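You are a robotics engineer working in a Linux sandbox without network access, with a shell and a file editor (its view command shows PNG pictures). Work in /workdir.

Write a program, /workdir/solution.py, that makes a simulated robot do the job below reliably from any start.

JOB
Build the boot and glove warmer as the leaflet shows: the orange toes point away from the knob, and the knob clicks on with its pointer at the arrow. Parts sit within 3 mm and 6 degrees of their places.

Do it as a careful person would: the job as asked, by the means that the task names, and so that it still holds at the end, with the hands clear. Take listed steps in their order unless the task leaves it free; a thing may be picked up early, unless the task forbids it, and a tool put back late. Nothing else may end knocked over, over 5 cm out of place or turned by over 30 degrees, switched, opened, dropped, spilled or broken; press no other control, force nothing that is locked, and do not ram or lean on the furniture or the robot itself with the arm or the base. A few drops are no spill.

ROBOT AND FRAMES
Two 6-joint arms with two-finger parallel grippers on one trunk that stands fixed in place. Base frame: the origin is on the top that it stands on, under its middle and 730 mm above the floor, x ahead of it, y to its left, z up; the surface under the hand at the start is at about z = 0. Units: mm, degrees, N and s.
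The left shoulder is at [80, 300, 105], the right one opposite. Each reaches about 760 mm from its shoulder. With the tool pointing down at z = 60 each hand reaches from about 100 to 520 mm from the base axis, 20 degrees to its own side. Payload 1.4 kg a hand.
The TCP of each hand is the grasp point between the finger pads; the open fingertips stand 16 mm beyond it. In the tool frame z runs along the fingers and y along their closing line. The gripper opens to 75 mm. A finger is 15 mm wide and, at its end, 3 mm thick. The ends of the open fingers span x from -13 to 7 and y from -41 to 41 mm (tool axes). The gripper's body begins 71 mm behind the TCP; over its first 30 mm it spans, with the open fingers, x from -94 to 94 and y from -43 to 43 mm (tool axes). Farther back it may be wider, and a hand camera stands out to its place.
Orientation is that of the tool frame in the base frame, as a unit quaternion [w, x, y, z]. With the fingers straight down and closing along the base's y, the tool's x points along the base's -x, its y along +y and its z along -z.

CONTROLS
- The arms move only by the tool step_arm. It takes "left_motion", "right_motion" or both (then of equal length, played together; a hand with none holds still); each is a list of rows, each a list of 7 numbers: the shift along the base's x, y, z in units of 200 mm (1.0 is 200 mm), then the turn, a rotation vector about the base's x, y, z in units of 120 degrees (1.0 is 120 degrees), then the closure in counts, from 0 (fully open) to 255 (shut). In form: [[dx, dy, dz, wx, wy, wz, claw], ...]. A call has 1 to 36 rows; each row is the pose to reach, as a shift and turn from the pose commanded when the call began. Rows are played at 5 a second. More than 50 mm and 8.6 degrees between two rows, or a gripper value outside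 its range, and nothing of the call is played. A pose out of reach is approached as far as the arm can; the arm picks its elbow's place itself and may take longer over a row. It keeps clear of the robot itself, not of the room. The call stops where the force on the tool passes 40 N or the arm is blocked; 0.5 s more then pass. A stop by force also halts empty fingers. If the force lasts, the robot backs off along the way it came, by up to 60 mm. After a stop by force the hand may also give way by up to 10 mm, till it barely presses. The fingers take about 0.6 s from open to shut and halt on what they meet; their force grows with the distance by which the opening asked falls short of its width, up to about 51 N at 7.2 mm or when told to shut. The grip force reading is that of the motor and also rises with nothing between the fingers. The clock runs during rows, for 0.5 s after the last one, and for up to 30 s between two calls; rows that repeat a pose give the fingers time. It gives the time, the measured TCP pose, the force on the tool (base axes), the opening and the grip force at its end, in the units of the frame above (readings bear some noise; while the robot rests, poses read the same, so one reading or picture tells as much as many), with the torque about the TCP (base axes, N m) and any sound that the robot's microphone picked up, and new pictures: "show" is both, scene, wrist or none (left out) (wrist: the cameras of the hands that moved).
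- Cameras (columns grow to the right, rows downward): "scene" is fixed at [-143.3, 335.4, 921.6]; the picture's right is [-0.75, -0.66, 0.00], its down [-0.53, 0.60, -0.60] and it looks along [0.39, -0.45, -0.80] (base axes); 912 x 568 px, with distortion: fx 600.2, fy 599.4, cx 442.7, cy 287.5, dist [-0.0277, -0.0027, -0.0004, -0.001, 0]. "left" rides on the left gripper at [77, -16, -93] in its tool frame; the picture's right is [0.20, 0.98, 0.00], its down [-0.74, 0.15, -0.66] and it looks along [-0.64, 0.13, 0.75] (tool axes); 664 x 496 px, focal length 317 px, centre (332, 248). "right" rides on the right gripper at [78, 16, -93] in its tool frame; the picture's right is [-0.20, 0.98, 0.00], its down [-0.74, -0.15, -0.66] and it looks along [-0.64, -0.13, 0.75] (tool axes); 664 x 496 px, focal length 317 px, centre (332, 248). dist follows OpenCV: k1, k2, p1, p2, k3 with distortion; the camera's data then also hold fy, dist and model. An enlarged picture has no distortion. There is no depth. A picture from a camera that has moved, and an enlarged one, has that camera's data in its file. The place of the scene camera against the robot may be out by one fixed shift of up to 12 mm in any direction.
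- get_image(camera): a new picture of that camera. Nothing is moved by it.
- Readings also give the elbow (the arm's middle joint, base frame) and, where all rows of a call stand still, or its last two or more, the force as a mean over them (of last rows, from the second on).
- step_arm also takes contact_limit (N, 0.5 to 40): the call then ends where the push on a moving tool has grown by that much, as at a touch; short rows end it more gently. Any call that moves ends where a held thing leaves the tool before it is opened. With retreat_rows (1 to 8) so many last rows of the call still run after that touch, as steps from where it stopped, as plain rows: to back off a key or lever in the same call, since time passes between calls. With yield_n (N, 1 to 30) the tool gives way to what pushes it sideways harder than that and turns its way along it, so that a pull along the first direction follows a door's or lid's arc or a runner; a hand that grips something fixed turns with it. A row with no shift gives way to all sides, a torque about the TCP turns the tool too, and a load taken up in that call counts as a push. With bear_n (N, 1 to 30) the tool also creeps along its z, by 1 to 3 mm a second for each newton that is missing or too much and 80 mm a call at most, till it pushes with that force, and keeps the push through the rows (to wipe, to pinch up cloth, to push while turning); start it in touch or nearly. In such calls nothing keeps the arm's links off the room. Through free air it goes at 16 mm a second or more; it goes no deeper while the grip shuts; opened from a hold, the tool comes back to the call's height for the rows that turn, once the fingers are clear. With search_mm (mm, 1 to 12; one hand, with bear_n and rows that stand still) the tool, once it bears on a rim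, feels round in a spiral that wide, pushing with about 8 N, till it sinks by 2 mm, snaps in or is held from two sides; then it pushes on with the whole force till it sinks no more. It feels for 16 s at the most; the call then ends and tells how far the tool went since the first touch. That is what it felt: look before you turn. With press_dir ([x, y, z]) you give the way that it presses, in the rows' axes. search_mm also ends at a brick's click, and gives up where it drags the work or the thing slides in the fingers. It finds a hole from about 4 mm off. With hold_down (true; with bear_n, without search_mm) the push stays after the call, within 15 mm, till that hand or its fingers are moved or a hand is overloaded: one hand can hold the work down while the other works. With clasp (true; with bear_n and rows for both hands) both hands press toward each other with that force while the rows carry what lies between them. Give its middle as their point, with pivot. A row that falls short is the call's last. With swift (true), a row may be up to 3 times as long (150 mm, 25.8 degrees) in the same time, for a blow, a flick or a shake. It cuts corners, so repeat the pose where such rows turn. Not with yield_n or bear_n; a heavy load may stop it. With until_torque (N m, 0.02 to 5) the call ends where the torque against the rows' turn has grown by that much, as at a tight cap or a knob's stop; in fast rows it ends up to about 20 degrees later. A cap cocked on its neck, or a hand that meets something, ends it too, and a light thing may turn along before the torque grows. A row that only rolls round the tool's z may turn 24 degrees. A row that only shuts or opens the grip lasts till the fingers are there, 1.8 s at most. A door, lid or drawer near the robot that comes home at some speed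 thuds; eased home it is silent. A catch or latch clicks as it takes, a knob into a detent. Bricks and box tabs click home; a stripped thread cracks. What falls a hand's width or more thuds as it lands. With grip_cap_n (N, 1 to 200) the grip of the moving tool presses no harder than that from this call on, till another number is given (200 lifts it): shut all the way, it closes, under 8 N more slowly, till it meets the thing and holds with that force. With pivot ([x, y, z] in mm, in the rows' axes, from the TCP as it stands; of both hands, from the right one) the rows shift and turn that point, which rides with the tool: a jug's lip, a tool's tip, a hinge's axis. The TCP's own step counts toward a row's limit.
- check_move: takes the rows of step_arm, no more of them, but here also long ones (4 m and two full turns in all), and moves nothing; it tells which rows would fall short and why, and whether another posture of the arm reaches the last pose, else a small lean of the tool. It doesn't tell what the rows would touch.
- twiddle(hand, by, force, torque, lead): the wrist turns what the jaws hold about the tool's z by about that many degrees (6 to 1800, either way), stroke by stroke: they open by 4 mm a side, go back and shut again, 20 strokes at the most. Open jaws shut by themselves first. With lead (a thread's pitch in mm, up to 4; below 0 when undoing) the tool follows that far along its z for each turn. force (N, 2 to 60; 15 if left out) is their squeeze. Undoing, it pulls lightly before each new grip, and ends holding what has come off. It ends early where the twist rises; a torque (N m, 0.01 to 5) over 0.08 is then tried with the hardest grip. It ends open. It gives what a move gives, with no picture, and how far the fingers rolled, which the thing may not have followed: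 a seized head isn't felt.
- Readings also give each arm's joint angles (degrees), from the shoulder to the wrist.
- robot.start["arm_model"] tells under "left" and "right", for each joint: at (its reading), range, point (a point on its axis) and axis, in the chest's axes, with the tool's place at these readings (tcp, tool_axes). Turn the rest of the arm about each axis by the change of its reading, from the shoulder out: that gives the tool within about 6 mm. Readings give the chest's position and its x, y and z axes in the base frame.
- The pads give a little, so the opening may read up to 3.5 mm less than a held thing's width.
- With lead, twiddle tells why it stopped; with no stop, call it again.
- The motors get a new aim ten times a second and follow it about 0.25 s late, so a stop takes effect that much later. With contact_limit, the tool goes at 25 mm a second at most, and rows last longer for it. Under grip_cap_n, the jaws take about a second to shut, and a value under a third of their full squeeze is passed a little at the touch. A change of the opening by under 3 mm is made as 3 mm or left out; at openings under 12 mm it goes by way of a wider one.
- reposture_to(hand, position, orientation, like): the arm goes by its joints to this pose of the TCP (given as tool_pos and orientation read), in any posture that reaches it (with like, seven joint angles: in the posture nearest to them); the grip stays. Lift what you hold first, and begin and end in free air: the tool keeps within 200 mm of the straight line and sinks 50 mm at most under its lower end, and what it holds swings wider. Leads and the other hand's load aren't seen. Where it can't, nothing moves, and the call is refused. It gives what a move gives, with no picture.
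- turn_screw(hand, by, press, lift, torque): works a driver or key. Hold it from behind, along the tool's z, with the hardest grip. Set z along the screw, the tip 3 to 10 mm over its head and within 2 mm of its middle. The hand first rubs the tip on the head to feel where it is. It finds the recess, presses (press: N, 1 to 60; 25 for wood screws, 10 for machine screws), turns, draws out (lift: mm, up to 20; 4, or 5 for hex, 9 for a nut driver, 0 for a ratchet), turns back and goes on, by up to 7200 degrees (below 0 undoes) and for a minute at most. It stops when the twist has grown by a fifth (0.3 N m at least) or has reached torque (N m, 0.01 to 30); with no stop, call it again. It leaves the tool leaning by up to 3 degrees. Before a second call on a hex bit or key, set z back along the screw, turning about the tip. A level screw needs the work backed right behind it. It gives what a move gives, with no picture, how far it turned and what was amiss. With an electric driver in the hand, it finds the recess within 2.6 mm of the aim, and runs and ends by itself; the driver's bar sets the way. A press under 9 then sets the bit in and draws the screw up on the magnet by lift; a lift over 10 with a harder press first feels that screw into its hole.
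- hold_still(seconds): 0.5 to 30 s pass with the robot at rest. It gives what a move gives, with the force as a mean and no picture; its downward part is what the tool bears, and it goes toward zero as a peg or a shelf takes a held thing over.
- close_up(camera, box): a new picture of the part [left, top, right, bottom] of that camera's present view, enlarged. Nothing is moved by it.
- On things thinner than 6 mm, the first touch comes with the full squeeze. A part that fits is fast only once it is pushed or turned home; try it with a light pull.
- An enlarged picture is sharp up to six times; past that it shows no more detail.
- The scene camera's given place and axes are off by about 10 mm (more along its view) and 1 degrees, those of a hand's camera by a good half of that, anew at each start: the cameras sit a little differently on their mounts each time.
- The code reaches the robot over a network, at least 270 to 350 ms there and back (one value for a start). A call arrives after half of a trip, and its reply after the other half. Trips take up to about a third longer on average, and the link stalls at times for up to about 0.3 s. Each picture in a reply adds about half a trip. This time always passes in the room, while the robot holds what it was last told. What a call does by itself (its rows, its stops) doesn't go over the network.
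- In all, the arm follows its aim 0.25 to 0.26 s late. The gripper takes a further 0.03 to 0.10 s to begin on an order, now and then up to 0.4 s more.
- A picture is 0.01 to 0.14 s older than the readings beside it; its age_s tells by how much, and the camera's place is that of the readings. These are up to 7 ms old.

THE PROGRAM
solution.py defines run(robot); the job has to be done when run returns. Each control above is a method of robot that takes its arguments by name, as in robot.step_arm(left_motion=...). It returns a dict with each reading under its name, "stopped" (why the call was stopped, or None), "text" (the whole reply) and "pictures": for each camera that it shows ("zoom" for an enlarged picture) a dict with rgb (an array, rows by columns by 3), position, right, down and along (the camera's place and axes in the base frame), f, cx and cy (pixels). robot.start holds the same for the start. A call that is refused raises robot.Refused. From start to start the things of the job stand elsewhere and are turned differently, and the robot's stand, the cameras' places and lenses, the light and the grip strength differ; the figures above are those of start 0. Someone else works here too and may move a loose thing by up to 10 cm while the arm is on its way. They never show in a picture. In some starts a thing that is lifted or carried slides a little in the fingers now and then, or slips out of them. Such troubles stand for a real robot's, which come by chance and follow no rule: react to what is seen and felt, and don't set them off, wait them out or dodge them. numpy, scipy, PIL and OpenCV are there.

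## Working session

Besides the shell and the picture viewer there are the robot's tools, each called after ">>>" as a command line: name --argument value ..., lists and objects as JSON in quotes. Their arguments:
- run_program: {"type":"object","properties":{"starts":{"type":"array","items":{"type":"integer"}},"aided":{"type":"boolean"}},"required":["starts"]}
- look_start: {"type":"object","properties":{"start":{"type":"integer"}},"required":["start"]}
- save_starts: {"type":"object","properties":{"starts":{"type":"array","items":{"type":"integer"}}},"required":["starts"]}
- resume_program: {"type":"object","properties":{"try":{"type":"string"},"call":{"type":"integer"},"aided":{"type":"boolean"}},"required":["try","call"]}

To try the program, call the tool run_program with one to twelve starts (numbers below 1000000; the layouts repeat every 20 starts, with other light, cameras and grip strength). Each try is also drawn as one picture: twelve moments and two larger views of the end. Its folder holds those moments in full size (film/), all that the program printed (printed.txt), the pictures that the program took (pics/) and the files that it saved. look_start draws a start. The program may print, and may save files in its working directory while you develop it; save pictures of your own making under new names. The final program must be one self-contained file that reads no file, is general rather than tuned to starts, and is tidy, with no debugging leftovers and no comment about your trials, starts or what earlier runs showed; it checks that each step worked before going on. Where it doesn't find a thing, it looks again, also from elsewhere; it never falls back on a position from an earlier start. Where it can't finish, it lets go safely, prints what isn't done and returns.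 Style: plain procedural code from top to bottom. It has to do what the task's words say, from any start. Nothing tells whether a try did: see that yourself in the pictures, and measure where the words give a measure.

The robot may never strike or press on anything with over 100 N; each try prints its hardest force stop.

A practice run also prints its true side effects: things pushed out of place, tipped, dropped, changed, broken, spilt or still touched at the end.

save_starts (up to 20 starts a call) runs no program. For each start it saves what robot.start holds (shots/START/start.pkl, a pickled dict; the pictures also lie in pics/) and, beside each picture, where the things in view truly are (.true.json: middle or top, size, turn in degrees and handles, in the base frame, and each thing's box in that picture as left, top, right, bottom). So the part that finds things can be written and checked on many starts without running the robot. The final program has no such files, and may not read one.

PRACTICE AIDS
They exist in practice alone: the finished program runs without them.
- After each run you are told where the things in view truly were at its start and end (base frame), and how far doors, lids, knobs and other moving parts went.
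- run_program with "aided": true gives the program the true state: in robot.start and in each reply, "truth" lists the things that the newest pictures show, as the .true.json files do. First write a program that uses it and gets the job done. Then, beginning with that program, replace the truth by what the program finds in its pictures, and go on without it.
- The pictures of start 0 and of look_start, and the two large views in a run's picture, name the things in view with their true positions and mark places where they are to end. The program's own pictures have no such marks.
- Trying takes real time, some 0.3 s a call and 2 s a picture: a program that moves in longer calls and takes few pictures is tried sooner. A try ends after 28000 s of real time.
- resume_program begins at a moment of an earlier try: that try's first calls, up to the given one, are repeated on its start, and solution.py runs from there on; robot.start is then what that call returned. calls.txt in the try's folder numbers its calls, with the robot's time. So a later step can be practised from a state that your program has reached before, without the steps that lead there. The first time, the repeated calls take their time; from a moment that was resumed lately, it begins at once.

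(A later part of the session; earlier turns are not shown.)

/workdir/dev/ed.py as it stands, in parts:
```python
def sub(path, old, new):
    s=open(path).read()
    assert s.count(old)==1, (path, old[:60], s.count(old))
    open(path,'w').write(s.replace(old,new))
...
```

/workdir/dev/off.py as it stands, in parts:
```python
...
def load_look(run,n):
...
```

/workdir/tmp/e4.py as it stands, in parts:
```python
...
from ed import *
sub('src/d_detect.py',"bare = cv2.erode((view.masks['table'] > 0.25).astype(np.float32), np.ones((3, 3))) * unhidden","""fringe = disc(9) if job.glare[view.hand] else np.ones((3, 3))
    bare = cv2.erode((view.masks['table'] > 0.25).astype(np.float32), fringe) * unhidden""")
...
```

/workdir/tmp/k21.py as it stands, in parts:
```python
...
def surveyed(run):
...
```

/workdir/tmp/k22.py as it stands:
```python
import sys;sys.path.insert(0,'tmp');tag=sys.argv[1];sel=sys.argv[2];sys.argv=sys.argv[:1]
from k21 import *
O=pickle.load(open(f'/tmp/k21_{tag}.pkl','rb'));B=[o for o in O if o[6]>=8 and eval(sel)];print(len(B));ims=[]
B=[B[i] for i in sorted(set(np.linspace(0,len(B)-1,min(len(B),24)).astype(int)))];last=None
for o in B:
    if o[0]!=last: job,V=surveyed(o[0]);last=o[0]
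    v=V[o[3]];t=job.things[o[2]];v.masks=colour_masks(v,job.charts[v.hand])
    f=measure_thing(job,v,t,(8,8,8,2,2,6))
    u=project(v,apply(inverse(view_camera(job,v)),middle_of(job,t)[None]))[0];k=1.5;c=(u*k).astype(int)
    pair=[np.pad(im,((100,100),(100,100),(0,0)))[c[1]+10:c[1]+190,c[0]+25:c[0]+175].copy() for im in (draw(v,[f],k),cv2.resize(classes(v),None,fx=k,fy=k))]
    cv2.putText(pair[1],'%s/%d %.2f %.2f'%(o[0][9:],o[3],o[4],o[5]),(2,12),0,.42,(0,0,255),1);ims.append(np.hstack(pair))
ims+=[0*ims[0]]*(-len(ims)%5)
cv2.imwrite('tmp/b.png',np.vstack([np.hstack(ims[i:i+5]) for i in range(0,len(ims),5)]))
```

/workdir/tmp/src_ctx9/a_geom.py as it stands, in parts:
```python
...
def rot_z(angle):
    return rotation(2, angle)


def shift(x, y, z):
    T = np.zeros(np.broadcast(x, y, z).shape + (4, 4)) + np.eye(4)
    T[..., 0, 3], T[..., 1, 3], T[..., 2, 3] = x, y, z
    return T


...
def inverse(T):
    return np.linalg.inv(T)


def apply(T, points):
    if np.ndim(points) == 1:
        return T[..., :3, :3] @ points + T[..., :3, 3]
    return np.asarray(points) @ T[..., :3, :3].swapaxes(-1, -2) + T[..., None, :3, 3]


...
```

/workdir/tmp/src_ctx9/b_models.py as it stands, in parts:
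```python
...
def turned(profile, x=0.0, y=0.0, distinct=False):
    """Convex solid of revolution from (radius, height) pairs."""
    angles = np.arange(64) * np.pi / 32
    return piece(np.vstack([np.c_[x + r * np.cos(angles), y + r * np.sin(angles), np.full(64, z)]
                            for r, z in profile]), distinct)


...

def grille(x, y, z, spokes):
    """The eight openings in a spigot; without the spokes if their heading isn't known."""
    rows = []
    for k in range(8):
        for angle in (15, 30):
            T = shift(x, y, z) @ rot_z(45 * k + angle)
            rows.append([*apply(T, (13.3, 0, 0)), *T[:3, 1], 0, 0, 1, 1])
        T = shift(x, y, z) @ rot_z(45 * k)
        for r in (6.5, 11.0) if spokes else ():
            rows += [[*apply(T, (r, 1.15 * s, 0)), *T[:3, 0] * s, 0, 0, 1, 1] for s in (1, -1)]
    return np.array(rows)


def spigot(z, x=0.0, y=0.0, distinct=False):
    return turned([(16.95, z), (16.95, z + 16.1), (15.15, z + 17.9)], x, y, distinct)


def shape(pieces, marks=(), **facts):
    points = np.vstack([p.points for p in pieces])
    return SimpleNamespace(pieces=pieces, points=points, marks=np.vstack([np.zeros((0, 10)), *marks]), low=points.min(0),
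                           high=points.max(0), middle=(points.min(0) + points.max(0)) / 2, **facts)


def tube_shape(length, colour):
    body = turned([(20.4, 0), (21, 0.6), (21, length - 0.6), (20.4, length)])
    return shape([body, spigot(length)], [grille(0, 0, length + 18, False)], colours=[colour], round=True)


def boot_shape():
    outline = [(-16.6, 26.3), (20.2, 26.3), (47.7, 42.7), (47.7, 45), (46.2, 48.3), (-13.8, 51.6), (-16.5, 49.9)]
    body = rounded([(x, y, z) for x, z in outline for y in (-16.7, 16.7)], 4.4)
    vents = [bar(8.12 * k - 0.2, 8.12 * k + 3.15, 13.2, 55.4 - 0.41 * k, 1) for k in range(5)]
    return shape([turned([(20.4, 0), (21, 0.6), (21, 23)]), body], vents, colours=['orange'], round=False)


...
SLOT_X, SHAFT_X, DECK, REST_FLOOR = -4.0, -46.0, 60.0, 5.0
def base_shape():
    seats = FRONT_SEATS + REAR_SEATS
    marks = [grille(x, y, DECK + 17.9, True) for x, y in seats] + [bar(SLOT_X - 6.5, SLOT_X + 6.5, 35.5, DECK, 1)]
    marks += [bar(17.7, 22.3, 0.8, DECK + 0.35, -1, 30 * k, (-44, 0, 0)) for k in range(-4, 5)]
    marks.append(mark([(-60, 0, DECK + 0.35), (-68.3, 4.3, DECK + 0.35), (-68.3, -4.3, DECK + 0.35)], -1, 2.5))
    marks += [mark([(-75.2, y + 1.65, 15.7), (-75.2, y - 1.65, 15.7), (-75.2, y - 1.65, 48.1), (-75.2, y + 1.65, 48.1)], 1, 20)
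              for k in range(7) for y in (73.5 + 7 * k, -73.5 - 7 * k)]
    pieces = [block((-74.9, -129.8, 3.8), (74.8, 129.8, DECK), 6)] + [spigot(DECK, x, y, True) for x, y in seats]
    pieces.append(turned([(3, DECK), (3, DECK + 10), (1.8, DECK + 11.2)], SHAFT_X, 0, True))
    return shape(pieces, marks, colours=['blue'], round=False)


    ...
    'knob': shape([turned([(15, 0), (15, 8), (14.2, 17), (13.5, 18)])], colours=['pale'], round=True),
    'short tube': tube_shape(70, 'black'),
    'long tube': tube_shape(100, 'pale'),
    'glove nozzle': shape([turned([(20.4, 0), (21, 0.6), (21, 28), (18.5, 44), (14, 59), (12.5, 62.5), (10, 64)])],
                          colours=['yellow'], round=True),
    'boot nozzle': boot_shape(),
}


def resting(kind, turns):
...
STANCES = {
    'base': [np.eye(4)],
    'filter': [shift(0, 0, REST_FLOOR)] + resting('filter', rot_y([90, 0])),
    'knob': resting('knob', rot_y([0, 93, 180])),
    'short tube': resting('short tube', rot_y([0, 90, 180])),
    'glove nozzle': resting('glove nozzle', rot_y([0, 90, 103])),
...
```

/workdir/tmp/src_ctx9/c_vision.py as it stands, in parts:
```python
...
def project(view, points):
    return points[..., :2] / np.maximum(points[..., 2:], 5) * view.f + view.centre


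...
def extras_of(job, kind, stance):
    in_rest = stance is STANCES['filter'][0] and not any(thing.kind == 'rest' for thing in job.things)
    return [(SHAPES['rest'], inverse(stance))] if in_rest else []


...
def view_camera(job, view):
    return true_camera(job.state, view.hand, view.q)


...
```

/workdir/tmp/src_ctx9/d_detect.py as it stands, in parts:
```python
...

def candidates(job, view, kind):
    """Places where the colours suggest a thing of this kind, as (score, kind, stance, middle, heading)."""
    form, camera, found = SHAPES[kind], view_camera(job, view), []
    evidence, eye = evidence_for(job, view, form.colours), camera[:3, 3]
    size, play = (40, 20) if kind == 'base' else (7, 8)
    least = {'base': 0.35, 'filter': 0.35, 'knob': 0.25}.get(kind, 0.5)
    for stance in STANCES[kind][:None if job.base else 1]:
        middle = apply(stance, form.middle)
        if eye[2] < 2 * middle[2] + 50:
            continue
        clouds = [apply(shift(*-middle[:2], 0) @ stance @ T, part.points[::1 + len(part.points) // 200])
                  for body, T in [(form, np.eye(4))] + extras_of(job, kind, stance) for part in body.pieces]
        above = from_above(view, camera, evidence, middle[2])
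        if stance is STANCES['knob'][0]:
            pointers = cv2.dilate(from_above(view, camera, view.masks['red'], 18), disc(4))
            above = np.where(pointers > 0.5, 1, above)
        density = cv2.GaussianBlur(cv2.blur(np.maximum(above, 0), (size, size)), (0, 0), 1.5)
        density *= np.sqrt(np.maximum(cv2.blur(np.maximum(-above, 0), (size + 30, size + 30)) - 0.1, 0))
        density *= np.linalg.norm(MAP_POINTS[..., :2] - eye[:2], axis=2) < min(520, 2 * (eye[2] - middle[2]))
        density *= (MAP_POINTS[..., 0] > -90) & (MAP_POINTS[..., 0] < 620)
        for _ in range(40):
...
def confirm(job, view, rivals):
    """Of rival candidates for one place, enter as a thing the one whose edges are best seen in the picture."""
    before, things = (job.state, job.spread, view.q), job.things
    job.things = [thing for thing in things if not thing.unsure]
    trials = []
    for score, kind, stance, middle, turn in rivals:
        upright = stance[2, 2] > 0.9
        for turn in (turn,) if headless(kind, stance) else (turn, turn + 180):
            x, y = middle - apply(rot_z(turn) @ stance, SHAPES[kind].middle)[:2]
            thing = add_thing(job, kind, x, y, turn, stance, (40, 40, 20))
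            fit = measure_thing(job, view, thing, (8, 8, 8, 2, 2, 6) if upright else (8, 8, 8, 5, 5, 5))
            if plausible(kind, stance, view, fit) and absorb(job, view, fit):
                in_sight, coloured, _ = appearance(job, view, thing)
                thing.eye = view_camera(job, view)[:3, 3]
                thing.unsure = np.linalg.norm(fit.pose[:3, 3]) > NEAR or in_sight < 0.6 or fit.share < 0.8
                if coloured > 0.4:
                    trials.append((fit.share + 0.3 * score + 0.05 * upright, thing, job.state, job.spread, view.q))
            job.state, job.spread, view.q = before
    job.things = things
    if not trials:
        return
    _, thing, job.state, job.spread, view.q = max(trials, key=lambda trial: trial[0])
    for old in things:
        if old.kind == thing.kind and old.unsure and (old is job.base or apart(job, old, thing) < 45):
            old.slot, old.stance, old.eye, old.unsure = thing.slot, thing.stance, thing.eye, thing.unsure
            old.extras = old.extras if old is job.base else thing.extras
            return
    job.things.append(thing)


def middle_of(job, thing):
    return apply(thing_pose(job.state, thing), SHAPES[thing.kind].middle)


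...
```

View /workdir/tmp/b.png

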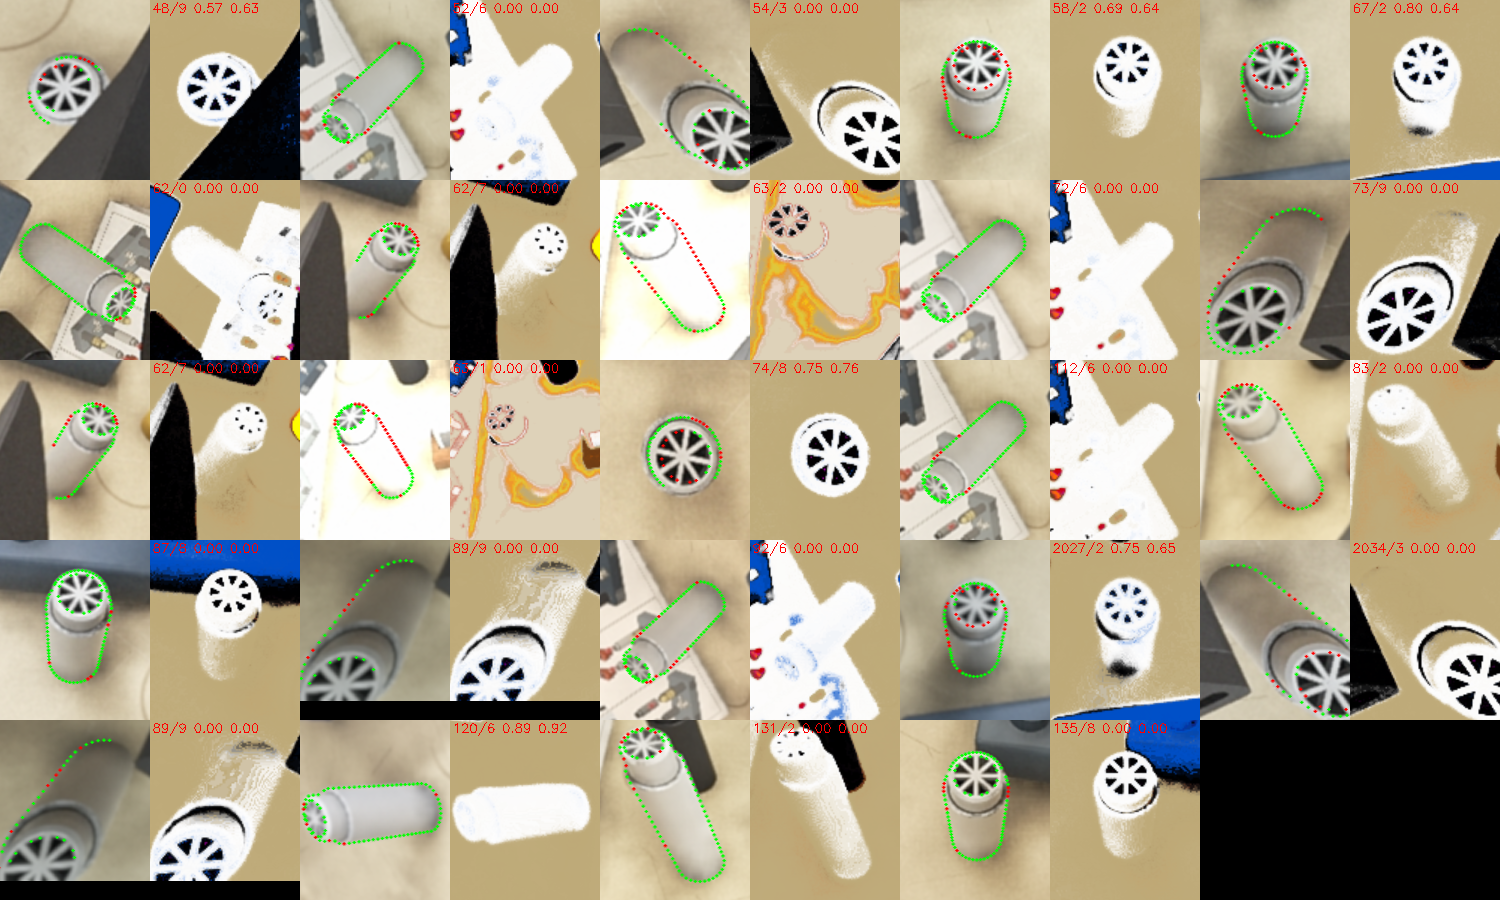

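```bash
cd /workdir && export OMP_NUM_THREADS=1; cat dev/ed.py; cat build.sh; python3 - <<'E'
import sys;sys.path.insert(0,'tmp');sys.argv=sys.argv[:1]
from k21 import *
# radial brightness profile of the long tube's shoulder and top
ims=[]
for run,n in (('027_start135',29),):
    job,v=load_look(run,n);u=project(v,apply(inverse(view_camera(job,v)),np.array([[188,14,100.]])))[0].astype(int)
    ims.append(cv2.resize(v.rgb[u[1]-70:u[1]+70,u[0]-70:u[0]+70,::-1],None,fx=3.5,fy=3.5,interpolation=cv2.INTER_CUBIC))
for run,n in (('013_start54',3),('014_start73',9)):
    job,V=surveyed(run);v=V[n]
    t=min([t for t in job.things if t.kind=='long tube'],key=lambda t:np.linalg.norm(middle_of(job,t)-view_camera(job,v)[:3,3]))
    u=project(v,apply(inverse(view_camera(job,v)),middle_of(job,t)[None]+(0,0,40)))[0].astype(int)
    ims.append(cv2.resize(np.pad(v.image,((70,70),(70,70),(0,0)))[u[1]:u[1]+140,u[0]:u[0]+140,::-1].astype('u1'),None,fx=3.5,fy=3.5,interpolation=cv2.INTER_CUBIC))
cv2.imwrite('tmp/b.png',np.hstack(ims))
E
```

```text
def sub(path, old, new):
    s=open(path).read()
    assert s.count(old)==1, (path, old[:60], s.count(old))
    open(path,'w').write(s.replace(old,new))
def between(path, a, b, new):
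    s=open(path).read(); i=s.index(a); j=s.index(b,i) if b else len(s)
    open(path,'w').write(s[:i]+new+s[j:])
#!/bin/bash
# ./build.sh            final program;   ./build.sh dbg [extra.py ...]   with tracing and overrides
cd /workdir
if [ "$1" = dbg ]; then shift; cat src/[a-f]_*.py src/z_debug.py "$@" > solution.py; else cat src/[a-f]_*.py > solution.py; fi
cat src/[a-f]_*.py > dev/lib.py
python3 -m py_compile solution.py
```

View /workdir/tmp/b.png

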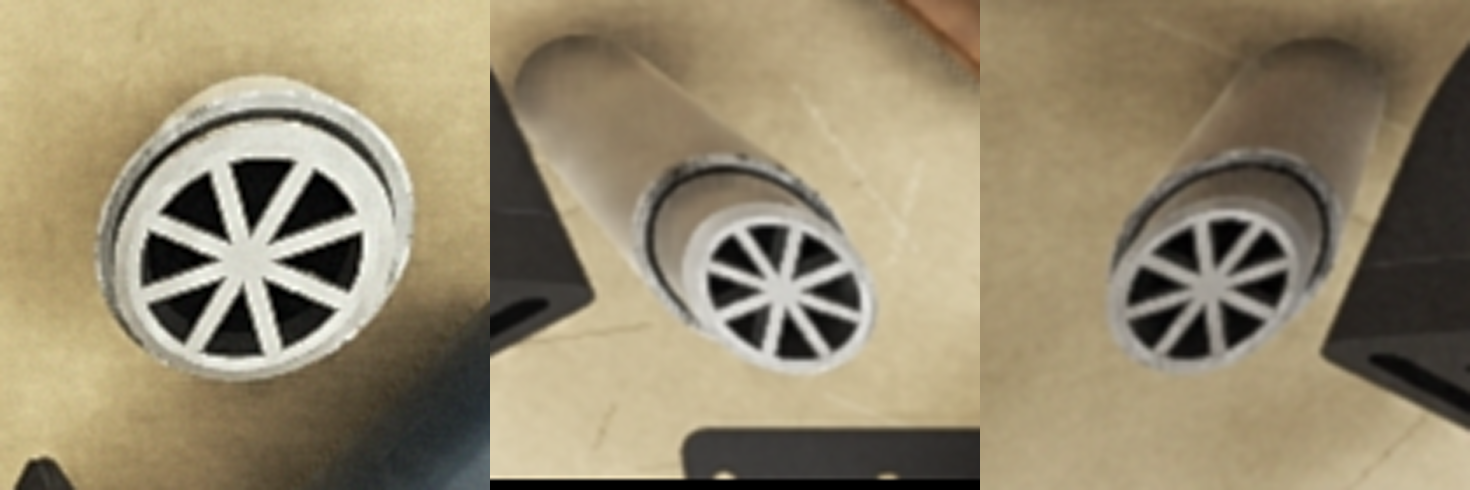

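```bash
cd /workdir && export OMP_NUM_THREADS=1; python3 - <<'E'
import sys;sys.path.insert(0,'dev')
from ed import *
sub('src/b_models.py','''def tube_shape(length, colour):
    body = turned([(20.4, 0), (21, 0.6), (21, length - 0.6), (20.4, length)])
    return shape([body, spigot(length)], [grille(0, 0, length + 18, False)], colours=[colour], round=True)
''','''def ring(radius, z, count):
    """Edges round a dark disc on a part's axis."""
    return np.array([[*apply(T, (radius, 0, z)), *T[:3, 1], 0, 0, 1, 1] for T in rot_z(np.arange(count) * 360 / count)])


def tube_shape(length, colour, marks):
    body = turned([(20.4, 0), (21, 0.6), (21, length - 0.6), (20.4, length)])
    return shape([body, spigot(length)], marks, colours=[colour], round=True)
''')
sub('src/b_models.py',"tube_shape(70, 'black')","tube_shape(70, 'black', [ring(13.3, 88, 17)])")
sub('src/b_models.py',"tube_shape(100, 'pale')","tube_shape(100, 'pale', [ring(13.3, 118, 35), ring(18.3, 100, 20)])")
sub('src/b_models.py','''def grille(x, y, z, spokes):
    """The eight openings in a spigot; without the spokes if their heading isn't known."""''','''def grille(x, y, z):
    """The eight openings in a spigot of the base."""''')
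sub('src/b_models.py',"for r in (6.5, 11.0) if spokes else ():","for r in (6.5, 11.0):")
sub('src/b_models.py',"grille(x, y, DECK + 17.9, True)","grille(x, y, DECK + 17.9)")
E
./build.sh dbg; time timeout 570 python3 tmp/k21.py m1 "long tube"
```

```text
long tube views 281 no cand 0.14 found 0.819 wrong 0 err [0.57, 1.25, 2.27] share [0.64, 0.83, 0.87] hits per thing [10 13 54 31  4] zero: [('011_start52', 12), ('013_start68', 11), ('014_start63', 11), ('014_start72', 12), ('019_start63', 10), ('019_start92', 12), ('020_start112', 12), ('020_start83', 13), ('020_start92', 12), ('021_start132', 12)]
real	1m34.209s
user	3m3.586s
sys	0m1.634s
```

```bash
cd /workdir && export OMP_NUM_THREADS=1; sed -i 's/k=1.5;c=/k=2.2;c=/' tmp/k22.py; python3 tmp/k22.py m1 "o[4]>0"
```

```text
13
```

View /workdir/tmp/b.png

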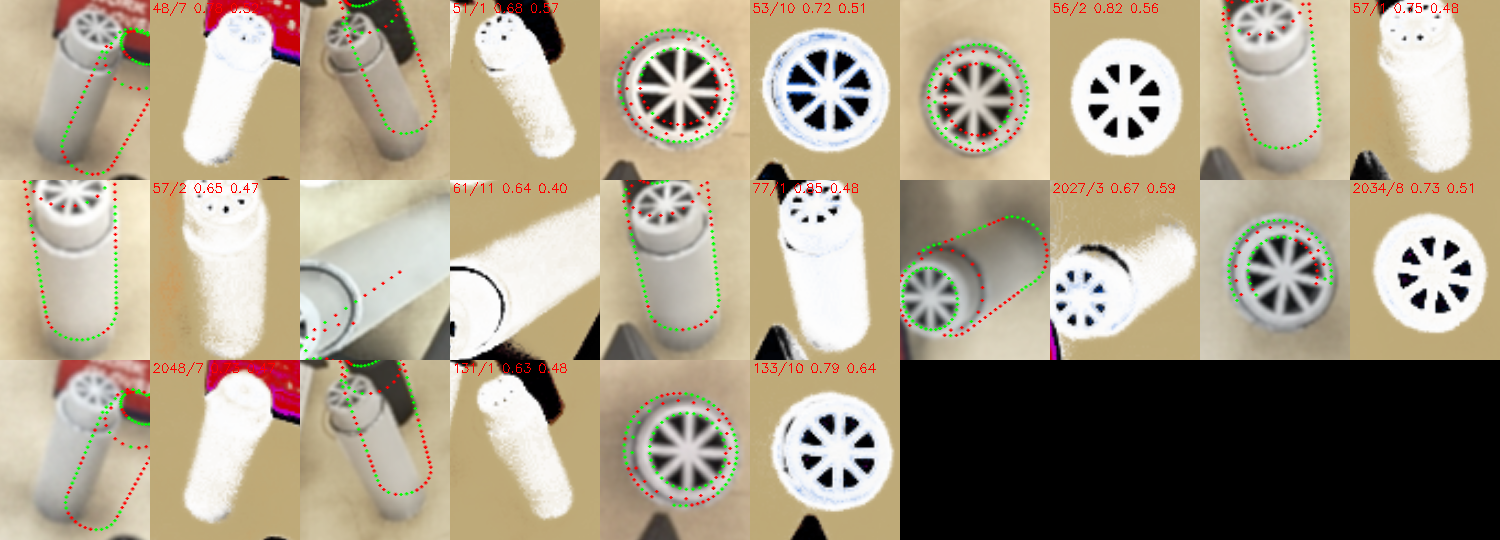

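```bash
cd /workdir && export OMP_NUM_THREADS=1; python3 - <<'E'
import sys;sys.path.insert(0,'dev')
from ed import *
sub('src/d_detect.py','''    for score, kind, stance, middle, turn in rivals:
        upright = stance[2, 2] > 0.9
''','''    for number, (score, kind, stance, middle, turn) in enumerate((2 * rivals)[:max(len(rivals), 2)]):
        upright = stance[2, 2] > 0.9
        doubt = ((8, 8, 8, 2, 2, 6), (4, 4, 2, 0.7, 0.7, 6))[number % 2] if upright else (8, 8, 8, 5, 5, 5)
''')
sub('src/d_detect.py',"thing, (8, 8, 8, 2, 2, 6) if upright else (8, 8, 8, 5, 5, 5))","thing, doubt)")
E
./build.sh dbg; python3 tmp/k21.py m2 "long tube" | cut -c1-170
sed -i 's/\[ring(13.3, 118, 35), ring(18.3, 100, 20)\]/[ring(13.3, 118, 35)]/' src/b_models.py; ./build.sh dbg; python3 tmp/k21.py m3 "long tube" | cut -c1-170
sed -i 's/\[ring(13.3, 118, 35)\]/[ring(13.3, 118, 17)]/' src/b_models.py; ./build.sh dbg; python3 tmp/k21.py m4 "long tube" | cut -c1-170
```

```text
long tube views 281 no cand 0.14 found 0.854 wrong 0 err [0.57, 1.32, 2.35] share [0.79, 0.84, 0.88] hits per thing [10  9 52 37  4] zero: [('011_start52', 12), ('013_sta
long tube views 281 no cand 0.14 found 0.861 wrong 1 err [0.52, 1.22, 2.14] share [0.84, 0.88, 0.91] hits per thing [10 10 48 40  4] zero: [('011_start52', 12), ('013_sta
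long tube views 281 no cand 0.14 found 0.858 wrong 1 err [0.48, 1.1, 2.21] share [0.8, 0.86, 0.89] hits per thing [10 10 49 39  4] zero: [('011_start52', 12), ('013_start
```

```bash
cd /workdir && export OMP_NUM_THREADS=1; sed -i 's/\[ring(13.3, 118, 17)\]/[ring(13.3, 118, 29)]/' src/b_models.py; python3 - <<'E'
import sys;sys.path.insert(0,'dev')
from ed import *
sub('src/d_detect.py','''def candidates(job, view, kind):
    """Places where the colours suggest a thing of this kind, as (score, kind, stance, middle, heading)."""
''','''def candidates(job, view, kind):
    """Places where the colours suggest a thing of this kind, as (score, kind, stance, middle, heading).

    A long tube is also sought by its upper part alone, since its foot mirrors the table's colour.
    """
''')
sub('src/d_detect.py','''    for stance in STANCES[kind][:None if job.base else 1]:
        middle = apply(stance, form.middle)
        if eye[2] < 2 * middle[2] + 50:
            continue
        clouds = [apply(shift(*-middle[:2], 0) @ stance @ T, part.points[::1 + len(part.points) // 200])
                  for body, T in [(form, np.eye(4))] + extras_of(job, kind, stance) for part in body.pieces]
''','''    guises = [(stance, form) for stance in STANCES[kind][:None if job.base else 1]]
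    for stance, form in guises + [(STANCES[kind][0], TUBE_TOP)] * (kind == 'long tube'):
        middle = apply(stance, form.middle)
        if eye[2] < apply(stance, form.points)[:, 2].max() + 50:
            continue
        clouds = [apply(shift(*-middle[:2], 0) @ stance @ T, part.points[::1 + len(part.points) // 200])
                  for body, T in [(form, np.eye(4))] + extras_of(job, kind, stance) for part in body.pieces]
''')
sub('src/b_models.py','''    'boot nozzle': boot_shape(),
}
''','''    'boot nozzle': boot_shape(),
}
TUBE_TOP = shape([turned([(21, 75), (21, 100)]), spigot(100)])
''')
E
./build.sh dbg; python3 tmp/k21.py m5 "long tube"; sed -i 's/k=2.2;c=/k=1.5;c=/' tmp/k22.py; python3 tmp/k22.py m5 True
```

```text
long tube views 281 no cand 0.09 found 0.911 wrong 0 err [0.54, 1.22, 2.69] share [0.82, 0.88, 0.91] hits per thing [ 8  8 47 42  7] zero: [('011_start52', 12), ('014_start63', 11), ('014_start72', 12), ('019_start63', 10), ('019_start92', 12), ('020_start112', 12), ('020_start92', 12), ('021_start132', 12)]
25
```

View /workdir/tmp/b.png

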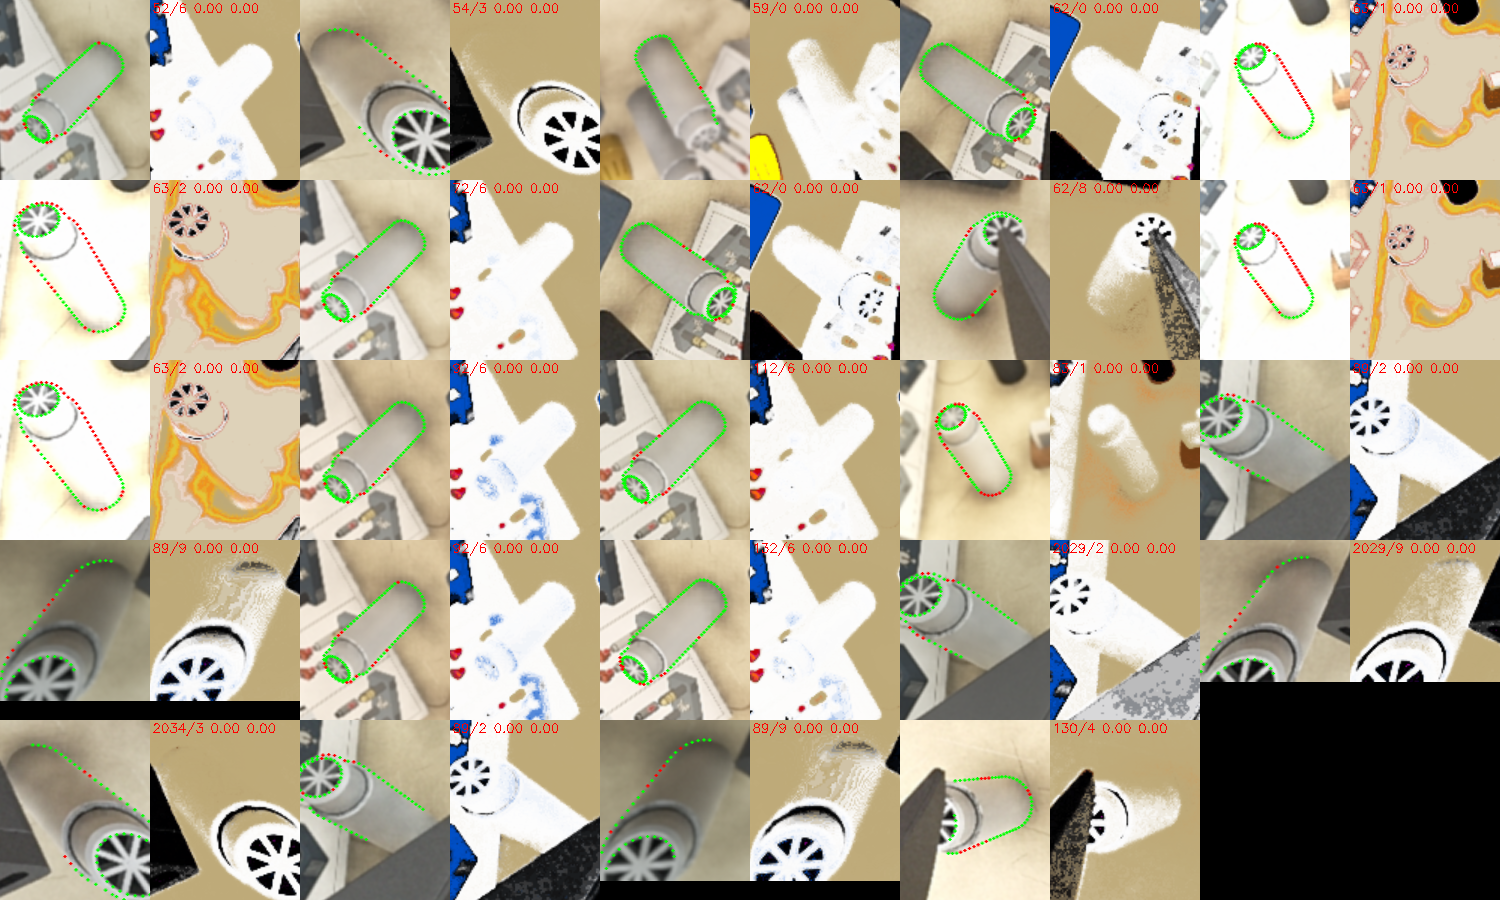

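```bash
cd /workdir; cat src/e_motion.py; export OMP_NUM_THREADS=1; nohup python3 tmp/k21.py all "short tube,knob,filter,glove nozzle,boot nozzle" > tmp/k21_all.txt 2>&1 &
```

```text
# ---------------------------------------------------------------- keeping clear
# The moving arm is covered by balls (x, y, z, radius). The robot won't let them enter certain zones round its
# stand and its upper arms; each zone is a rounded box (pose, half sizes, radius) in the frame of the readings.

FINGER_BALLS = [(3, 2, 11, 6), (4, 4, -4, 6.5), (-10, 2, 7, 6.5), (2, 9, -27, 9), (-32, 5, -24, 13),
                (1, 17, -53, 12), (-45, 13, -55, 17), (-82, 16, -58, 14)]
BODY_BALLS = [(x, y, -81, 20) for x in (-6, -90) for y in (-22, 22)] + [(-44, 0, -115, 36), (-44, 0, -150, 33)]
ARM_BALLS = [(1, (0, 0, z), 46) for z in (110, 160, 210, 264)] + [(2, (x, 0, 55), 44) for x in (20, 75, 130, 185)] + [
    (3, (0, 0, 0), 48), (4, (0, 0, 0), 48)]
STAND_ZONES = [(shift(60, y, 27), (3.5, 76, 14), 37) for y in (300, -300)] + [
    (shift(-1, 0, 0), (7.5, 5, 28), 46), (shift(-88, 0, 322) @ rot_y(-22), (0, 4, 255), 18)]
ARM_ZONES = [(shift(-6, 0, 14), (2, 2, 24), 44.5), (shift(0, 0, 130), (4, 5, 130), 28)]
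FOREIGN_HEIGHTS = (125, 200, 280)
PARKED = np.array([-95.0, 0, 80, 64, 90, 0])


def hand_balls(hand, opening):
    camera = [(81, 18 * SIDE[hand], -100, 17), (89, 19 * SIDE[hand], -112, 17), (45, 10 * SIDE[hand], -102, 13)]
    fingers = [(x, s * (opening / 2 + y), z, r) for x, y, z, r in FINGER_BALLS for s in (1, -1)]
    return np.array(fingers + camera + BODY_BALLS)


def held_balls(held):
    """Balls that cover the part in the hand, in the tool's frame."""
    form = SHAPES[held.kind]
    radius = (form.high - form.low).min() / 2
    spans = [np.linspace(low + radius, high - radius, 1 + int((high - low - 2 * radius) / radius + 0.9))
             for low, high in zip(form.low, form.high)]
    centres = np.stack(np.meshgrid(*spans), axis=-1).reshape(-1, 3)
    return np.c_[apply(held.pose, centres), np.full(len(centres), 1.3 * radius)]


def holds_part(job, hand):
    return job.held is not None and job.held.hand == hand


def moving_balls(job, hand):
    balls = hand_balls(hand, job.opening[hand])
    return np.vstack([balls, held_balls(job.held)]) if holds_part(job, hand) else balls


def foreign_map(job):
    """Cells taken by wide things that are no part of the job: where no table was seen and no part stands."""
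    def wide(margin):
        unknown = ~job.bare & (MAP_POINTS[..., 0] > 170) & ~footprints(table_bodies(job, doubtful=False), margin)
        unknown = cv2.morphologyEx(unknown.astype(np.uint8), cv2.MORPH_CLOSE, np.ones((5, 5)))
        return cv2.morphologyEx(unknown, cv2.MORPH_OPEN, np.ones((25, 25)))

    return cv2.dilate(wide(8), disc(9)) * wide(1) > 0


def surroundings(job, hand, but=None, parked=False):
    """What this arm has to keep clear of. Foreign things are taken to be the taller the farther off they are."""
    other_q = PARKED if parked else job.q[OTHER[hand]]
    bodies = table_bodies(job, but) + (placed(thing_pose(job.state, but), but.extras) if but else [])
    bodies.append((shape(arm_shape(true_links(job.state, OTHER[hand], other_q), True).pieces[2:]), np.eye(4)))
    foreign = foreign_map(job)
    free = [~foreign | (MAP_POINTS[..., 0] < start) for start in (0, 485, 530)]
    fields = [CELL * np.minimum(cv2.distanceTransform(cells.astype(np.uint8), cv2.DIST_L2, 5), 999) for cells in free]
    return SimpleNamespace(bodies=bodies, fields=fields, other_q=other_q)


def room_around(scene, points, table=True):
    """Distance from each point to the nearest obstacle, correct up to some 100 mm."""
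    cells = cells_of(points)
    room = points[:, 2].copy() if table else np.full(len(points), 999.0)
    for field, height in zip(scene.fields, FOREIGN_HEIGHTS):
        room = np.minimum(room, np.hypot(field[cells], np.maximum(points[:, 2] - height, 0)))
    tree = cKDTree(points, balanced_tree=False, compact_nodes=False)
    for form, T in scene.bodies:
        for part in form.pieces:
            near = np.array(tree.query_ball_point(apply(T, part.centre), part.radius + 90), int)
            near = near[np.linalg.norm(points[near] - apply(T, part.centre), axis=1) - part.radius < room[near]]
            beyond = apply(inverse(T), points[near]).astype(np.float32) @ FACETS.T.astype(np.float32)
            room[near] = np.minimum(room[near], (beyond - part.reach.astype(np.float32)).max(1, initial=-99))
    return room


def room_to_zones(zones, frame, points):
    gaps = []
    for T, half, radius in zones:
        beyond = abs(apply(inverse(frame @ T), points)) - half
        gaps.append(np.linalg.norm(np.maximum(beyond, 0), axis=-1) + np.minimum(beyond.max(-1), 0) - radius)
    return np.min(gaps, axis=0)


def clearances(job, hand, q, balls, scene):
    """Gap to the nearest obstacle for each row of joint readings and each ball of the hand and the arm."""
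    def centres(links):
        return np.concatenate([apply(links[-1], balls[:, :3])] + [apply(links[link], [at]) for link, at, _ in ARM_BALLS], axis=1)

    links = link_poses(hand, q)
    read, other = centres(links), link_poses(OTHER[hand], scene.other_q)
    room = np.minimum(room_to_zones(STAND_ZONES, np.eye(4), read), room_to_zones(ARM_ZONES, other[1], read))
    room[:, :len(balls)] = np.minimum(room[:, :len(balls)], room_to_zones(ARM_ZONES, links[1], read[:, :len(balls)]))
    room = np.minimum(room - 5, room_around(scene, centres(true_links(job.state, hand, q)).reshape(-1, 3)).reshape(room.shape))
    return room - np.r_[balls[:, 3], [radius for _, _, radius in ARM_BALLS]]


def refused(job, hand, q):
    """Whether these joint readings are close to some that the arm has failed to reach."""
    return np.any(np.abs(q[..., None, :] - job.refused[hand]).max(-1) < 6, axis=-1)


def refuse(job, hand, q):
    job.refused[hand] = np.vstack([job.refused[hand], q])
    raise Trouble(f'the {hand} arm was held up on its way')


def stop_costs(job, hand, stops, balls, scene, margin):
    """Cost of each series of tool poses, given along the first axis; infinite where one can't be taken."""
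    q = joints_for(job.state, hand, stops)
    room = np.where(refused(job, hand, q), -99, joint_room(q)).min(0)
    costs = np.full(room.shape, np.inf)
    fine = room > margin
    if fine.any():
        gaps = clearances(job, hand, q[:, fine].reshape(-1, 6), balls, scene)
        gaps = gaps.reshape(len(stops), fine.sum(), -1).min(0)
        twisted = np.abs(q[0][fine][:, 4:] - (90, 0)) @ (0.012, 0.005)
        cramped = 3 * np.exp(-gaps / 7).sum(1) + 2 * np.maximum(-gaps.min(1), 0) + 4 * np.exp(-room[fine] / 5)
        costs[fine] = np.where(gaps.min(1) > margin - 3, cramped + twisted, np.inf)
    return costs


def raised_joints(job, hand, q, rise):
    """The same hand position higher up, with the fingers leaning outward as far as that takes."""
    T = true_tool(job.state, hand, q)
    outward = rot_z(SIDE[hand] * q[0])
    leaning = outward @ rot_y(-np.arange(0, 70, 5)) @ inverse(outward)
    options = joints_for(job.state, hand, shift(*T[:3, 3] + (0, 0, rise)) @ leaning @ shift(*-T[:3, 3]) @ T)
    return options[joint_room(options) > 2][:1]


def overhead(q):
    """Joint readings that hold the hand high above the table, with the arm and the hand turned as at q."""
    return np.array([q[0], -15, 95, 60, 90, q[5]])


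def find_route(job, hand, goal):
    """Joint readings from the present ones to the goal, between which the arm can move evenly."""
    start, scene = job.q[hand], surroundings(job, hand)
    balls = moving_balls(job, hand)
    nodes = [start, goal] + [q for end in (start, goal) for rise in (50, 120, 210) for q in raised_joints(job, hand, end, rise)]
    nodes += [overhead(q) for q in np.linspace(start, goal, 3)]
    random = np.random.default_rng(0)
    for _ in range(3):
        points = np.array(nodes[:2] + [q for q in nodes[2:] if not refused(job, hand, q)])
        first, second = np.triu_indices(len(points), 1)
        legs = points[first] + np.linspace(0, 1, 26)[:, None, None] * (points[second] - points[first])
        gaps = clearances(job, hand, legs.reshape(-1, 6), balls, scene).reshape(*legs.shape[:2], -1)
        allowed = np.minimum(gaps[[0, -1], 0].min(0) - 2, 4)
        tools = true_tool(job.state, hand, legs)
        lengths = np.sum(np.tensordot((1, 3), gap(tools[1:], tools[:-1]), 1), axis=0)
        graph = np.zeros((len(points), len(points)))
        graph[first, second] = (40 + lengths) * (1 + 25 * np.exp(-gaps.min(2) / 12).mean(0)) * np.all(gaps > allowed, axis=(0, 2))
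        previous = dijkstra(graph, False, 1, return_predecessors=True)[1]
        if previous[0] >= 0:
            route = [0]
            while route[-1] != 1:
                route.append(previous[route[-1]])
            return points[route]
        guesses = points[random.integers(len(points), size=60)] + random.normal(size=(60, 6)) * (15, 15, 15, 20, 20, 30)
        guesses = guesses[joint_room(guesses) > 2]
        nodes += list(guesses[np.argsort(-clearances(job, hand, guesses, balls, scene).min(1))[:8]])
    raise Trouble(f'the {hand} arm has no clear way')


# ---------------------------------------------------------------- moving and looking

def note_reply(job, reply):
    job.reply = reply
    job.q = {hand: read_joints(reply, hand) for hand in SIDE}
    return reply


def motion(job, hand, poses):
    """The argument of a call that takes the tool's pose reading through these poses."""
    now = tool_pose(hand, job.q[hand])
    shifts = (poses[:, :3, 3] - now[:3, 3]) / 200
    turns = Rotation.from_matrix(poses[:, :3, :3] @ now[:3, :3].T).as_rotvec(degrees=True) / 120
    closure = 255 if job.gripping[hand] else round(255 * (1 - job.opening[hand] / 75))
    return {hand + '_motion': np.c_[shifts, turns, np.full(len(poses), closure)].tolist()}


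def play_rows(job, hand, poses, **options):
    try:
        reply = note_reply(job, job.robot.step_arm(**motion(job, hand, poses), **options))
    except job.robot.Refused as refusal:
        raise Trouble(f'a move of the {hand} arm was refused: {refusal}') from refusal
    job.heard += str(reply.get('heard', ''))
    if job.held and reply[job.held.hand + '_grip_width'] < job.held.width - 6:
        job.hints.append(held_pose(job)[:3, 3])
        kind, job.held = job.held.kind, None
        raise Trouble(f'the {kind} slipped out of the fingers')
    return reply


def stay(job, hand, rows, **options):
    return play_rows(job, hand, np.array([tool_pose(hand, job.q[hand])] * rows), **options)


def follow(job, hand, route):
    """Move evenly in the joints from each set of readings to the next."""
    job.play[hand] = np.zeros(6)
    for goal in route:
        fine = tool_pose(hand, np.linspace(job.q[hand], goal, 41))
        distance, angle = gap(fine[1:], fine[:-1])
        steps = int(40 * max(distance.max() / 40, angle.max() / 7.5)) + 1
        poses = tool_pose(hand, np.linspace(job.q[hand], goal, steps + 1)[1:])
        for chunk in np.array_split(poses, 1 + (steps - 1) // 22):
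            if play_rows(job, hand, chunk)['stopped'] or gap(tool_pose(hand, job.q[hand]), chunk[-1])[0] > 25:
                refuse(job, hand, goal)


def travel(job, hand, goal):
    """Go to these joint readings by a clear way, with the other arm parked."""
    for arm, q in ((OTHER[hand], PARKED), (hand, goal)):
        if abs(job.q[arm] - q).max() > (8 if arm != hand else 0.3):
            follow(job, arm, find_route(job, arm, q)[1:])


def hand_pose(job, hand):
    return true_tool(job.state, hand, job.q[hand] + job.play[hand])


def held_pose(job):
    return hand_pose(job, job.held.hand) @ job.held.pose


def slide(job, hand, T, step=20, **options):
    """Move the tool in a straight line to the true pose T, by so many mm a row."""
    q = joints_for(job.state, hand, T) - job.play[hand]
    if joint_room(q) < -1.5:
        raise Trouble(f'a pose is out of the {hand} arm\'s reach')
    now = tool_pose(hand, job.q[hand])
    twist = to_twist(inverse(now) @ tool_pose(hand, q))
    steps = min(36, 1 + int(max(np.linalg.norm(twist[:3]) / step, np.linalg.norm(twist[3:]) / 5)))
    return play_rows(job, hand, now @ from_twist(np.linspace(0, 1, steps + 1)[1:, None] * twist), **options)


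def reach(job, hand, T, within, step, point=(0, 0, 0)):
    """Slide the tool to the pose T and correct it until this point of it is so near its place."""
    for _ in range(5):
        slide(job, hand, T, step)
        now = hand_pose(job, hand)
        if np.linalg.norm((apply(now, point) - apply(T, point)) * (1, 1, 0.4)) < within and gap(now, T)[1] < 0.5 + within:
            return
        if np.linalg.norm(job.reply[hand + '_ft_force']) > 13:
            break
    if gap(now, T)[0] > 5:
        refuse(job, hand, joints_for(job.state, hand, T))


def take_view(job, hand):
    return make_view(stay(job, hand, 1, show='wrist')['pictures'][hand], job.reply, hand)


def look(job, hand):
    """Take a picture with this hand and study it."""
    view = take_view(job, hand)
    if holds_part(job, hand):
        measure_held(job, view)
    view.seen = study(job, view)
    job.play[hand] = view.q - job.q[hand]
    return view


def look_at(job, spot):
    """Look steeply down at a point from close by, with the hand that can do so best."""
    count, options = 1500, []
    turns = rot_z(job.random.uniform(0, 360, count)) @ rot_x(job.random.uniform(-30, 30, count)) @ rot_y(
        job.random.uniform(-10, 50, count)) @ TOOL_DOWN
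    sights = np.c_[job.random.uniform((-0.65, -0.45), (0.65, -0.3), (count, 2)), np.ones(count)]
    for hand in SIDE:
        targets = apply(true_mount(job.state, hand), sights * job.random.uniform(200, 270, (count, 1)))
        tools = shift(*(spot - np.einsum('nij,nj->ni', turns[:, :3, :3], targets)).T) @ turns
        rays = apply(tools, MOUNT[hand][:3, 3]) - spot
        slant = np.degrees(np.arccos(rays[:, 2] / np.linalg.norm(rays, axis=1)))
        costs = stop_costs(job, hand, tools[None], moving_balls(job, hand), surroundings(job, hand, parked=True), 6)
        costs += 0.1 * slant + 0.2 * np.maximum(175 - tools[:, 2, 3], 0)
        if holds_part(job, hand):
            costs += np.where(abs(sights[:, 0]) > 0.5, 3 + 0.2 * np.maximum(215 - tools[:, 2, 3], 0), np.inf)
        options.append((costs.min() + job.glare[hand] + job.random.uniform(0, 3), hand, tools[costs.argmin()]))
    cost, hand, tool = min(options, key=lambda option: option[0])
    if cost == np.inf:
        return None
    if not holds_part(job, hand):
        job.opening[hand], job.gripping[hand] = 75, False
    travel(job, hand, joints_for(job.state, hand, tool))
    return look(job, hand)


def likeliest_spot(job):
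    """Where to search next: near where a thing was last known, else where no table was seen amid bare table."""
    x, y = MAP_POINTS[..., 0], MAP_POINTS[..., 1]
    promise = 0.2 + 60 * ~job.bare * cv2.blur(job.bare.astype(float), (41, 41)) ** 2
    for hint in job.hints:
        promise += 100 * np.exp(-np.hypot(x - hint[0], y - hint[1]) / 60) + 4 * (np.hypot(x - hint[0], y - hint[1]) < 300)
    promise *= (x > -80) & (x < 560) & (abs(y) < 820) & ~footprints(table_bodies(job) + [(STAND, np.eye(4))], 6)
    best = cv2.GaussianBlur(promise * np.where(foreign_map(job), 0.02, 1) * 0.05 ** job.searched, (0, 0), 6).argmax()
    job.searched += np.hypot(x - x.flat[best], y - y.flat[best]) < 40
    return np.array([x.flat[best], y.flat[best], 25])


def find_all(job):
    """Look round until every thing is surely placed."""
    for _ in range(40):
        if not any(missing(job, kind) > 0 for kind in NEEDED):
            job.hints, job.searched[:] = [], 0
            job.base = next(thing for thing in job.things if thing.kind == 'base')
            return
        doubtful = next((thing for thing in job.things if thing.unsure and thing.eye is not None), None)
        if doubtful is None:
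            view = look_at(job, likeliest_spot(job))
            job.searched += view.covered if view else 0
            continue
        look_at(job, middle_of(job, doubtful))
        if doubtful.unsure and doubtful is job.base:
            job.hints.append(middle_of(job, doubtful))
            doubtful.eye = None
        elif doubtful.unsure and doubtful in job.things:
            forget(job, doubtful)
    raise Failure('not found: ' + ', '.join(kind for kind in NEEDED if missing(job, kind) > 0))
```

```bash
cd /workdir && sleep 560; cat tmp/k21_all.txt
```

```text
short tube views 625 no cand 0.01 found 0.987 wrong 0 err [0.56, 1.79, 3.13] share [0.86, 0.9, 0.93] hits per thing [  0   6  73 121  18   6] zero: []
knob views 165 no cand 0.01 found 0.836 wrong 1 err [0.38, 1.13, 4.03] share [0.68, 0.83, 0.89] hits per thing [ 1  7 15 31  2] zero: [('027_start120', 12)]
filter views 164 no cand 0.05 found 0.933 wrong 0 err [0.41, 0.88, 1.53] share [0.89, 0.95, 0.97] hits per thing [ 3  2 21 15 16] zero: [('019_start63', 12), ('020_start83', 5), ('020_start83', 4)]
glove nozzle views 313 no cand 0.01 found 0.872 wrong 0 err [0.52, 1.26, 2.16] share [0.81, 0.87, 0.9] hits per thing [ 0  8 51 50  2  1] zero: []
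boot nozzle views 325 no cand 0.03 found 0.948 wrong 0 err [0.77, 1.66, 4.23] share [0.96, 0.99, 1.0] hits per thing [ 2  1 46 39 22  2] zero: [('014_start63', 12), ('019_start63', 11)]
```

```bash
cd /workdir && export OMP_NUM_THREADS=1; sed -i 's/k=1.5;c=/k=2.5;c=/' tmp/k22.py; python3 tmp/k22.py all "o[1] in ('knob','glove nozzle') or o[0]=='020_start83'"
```

```text
73
```

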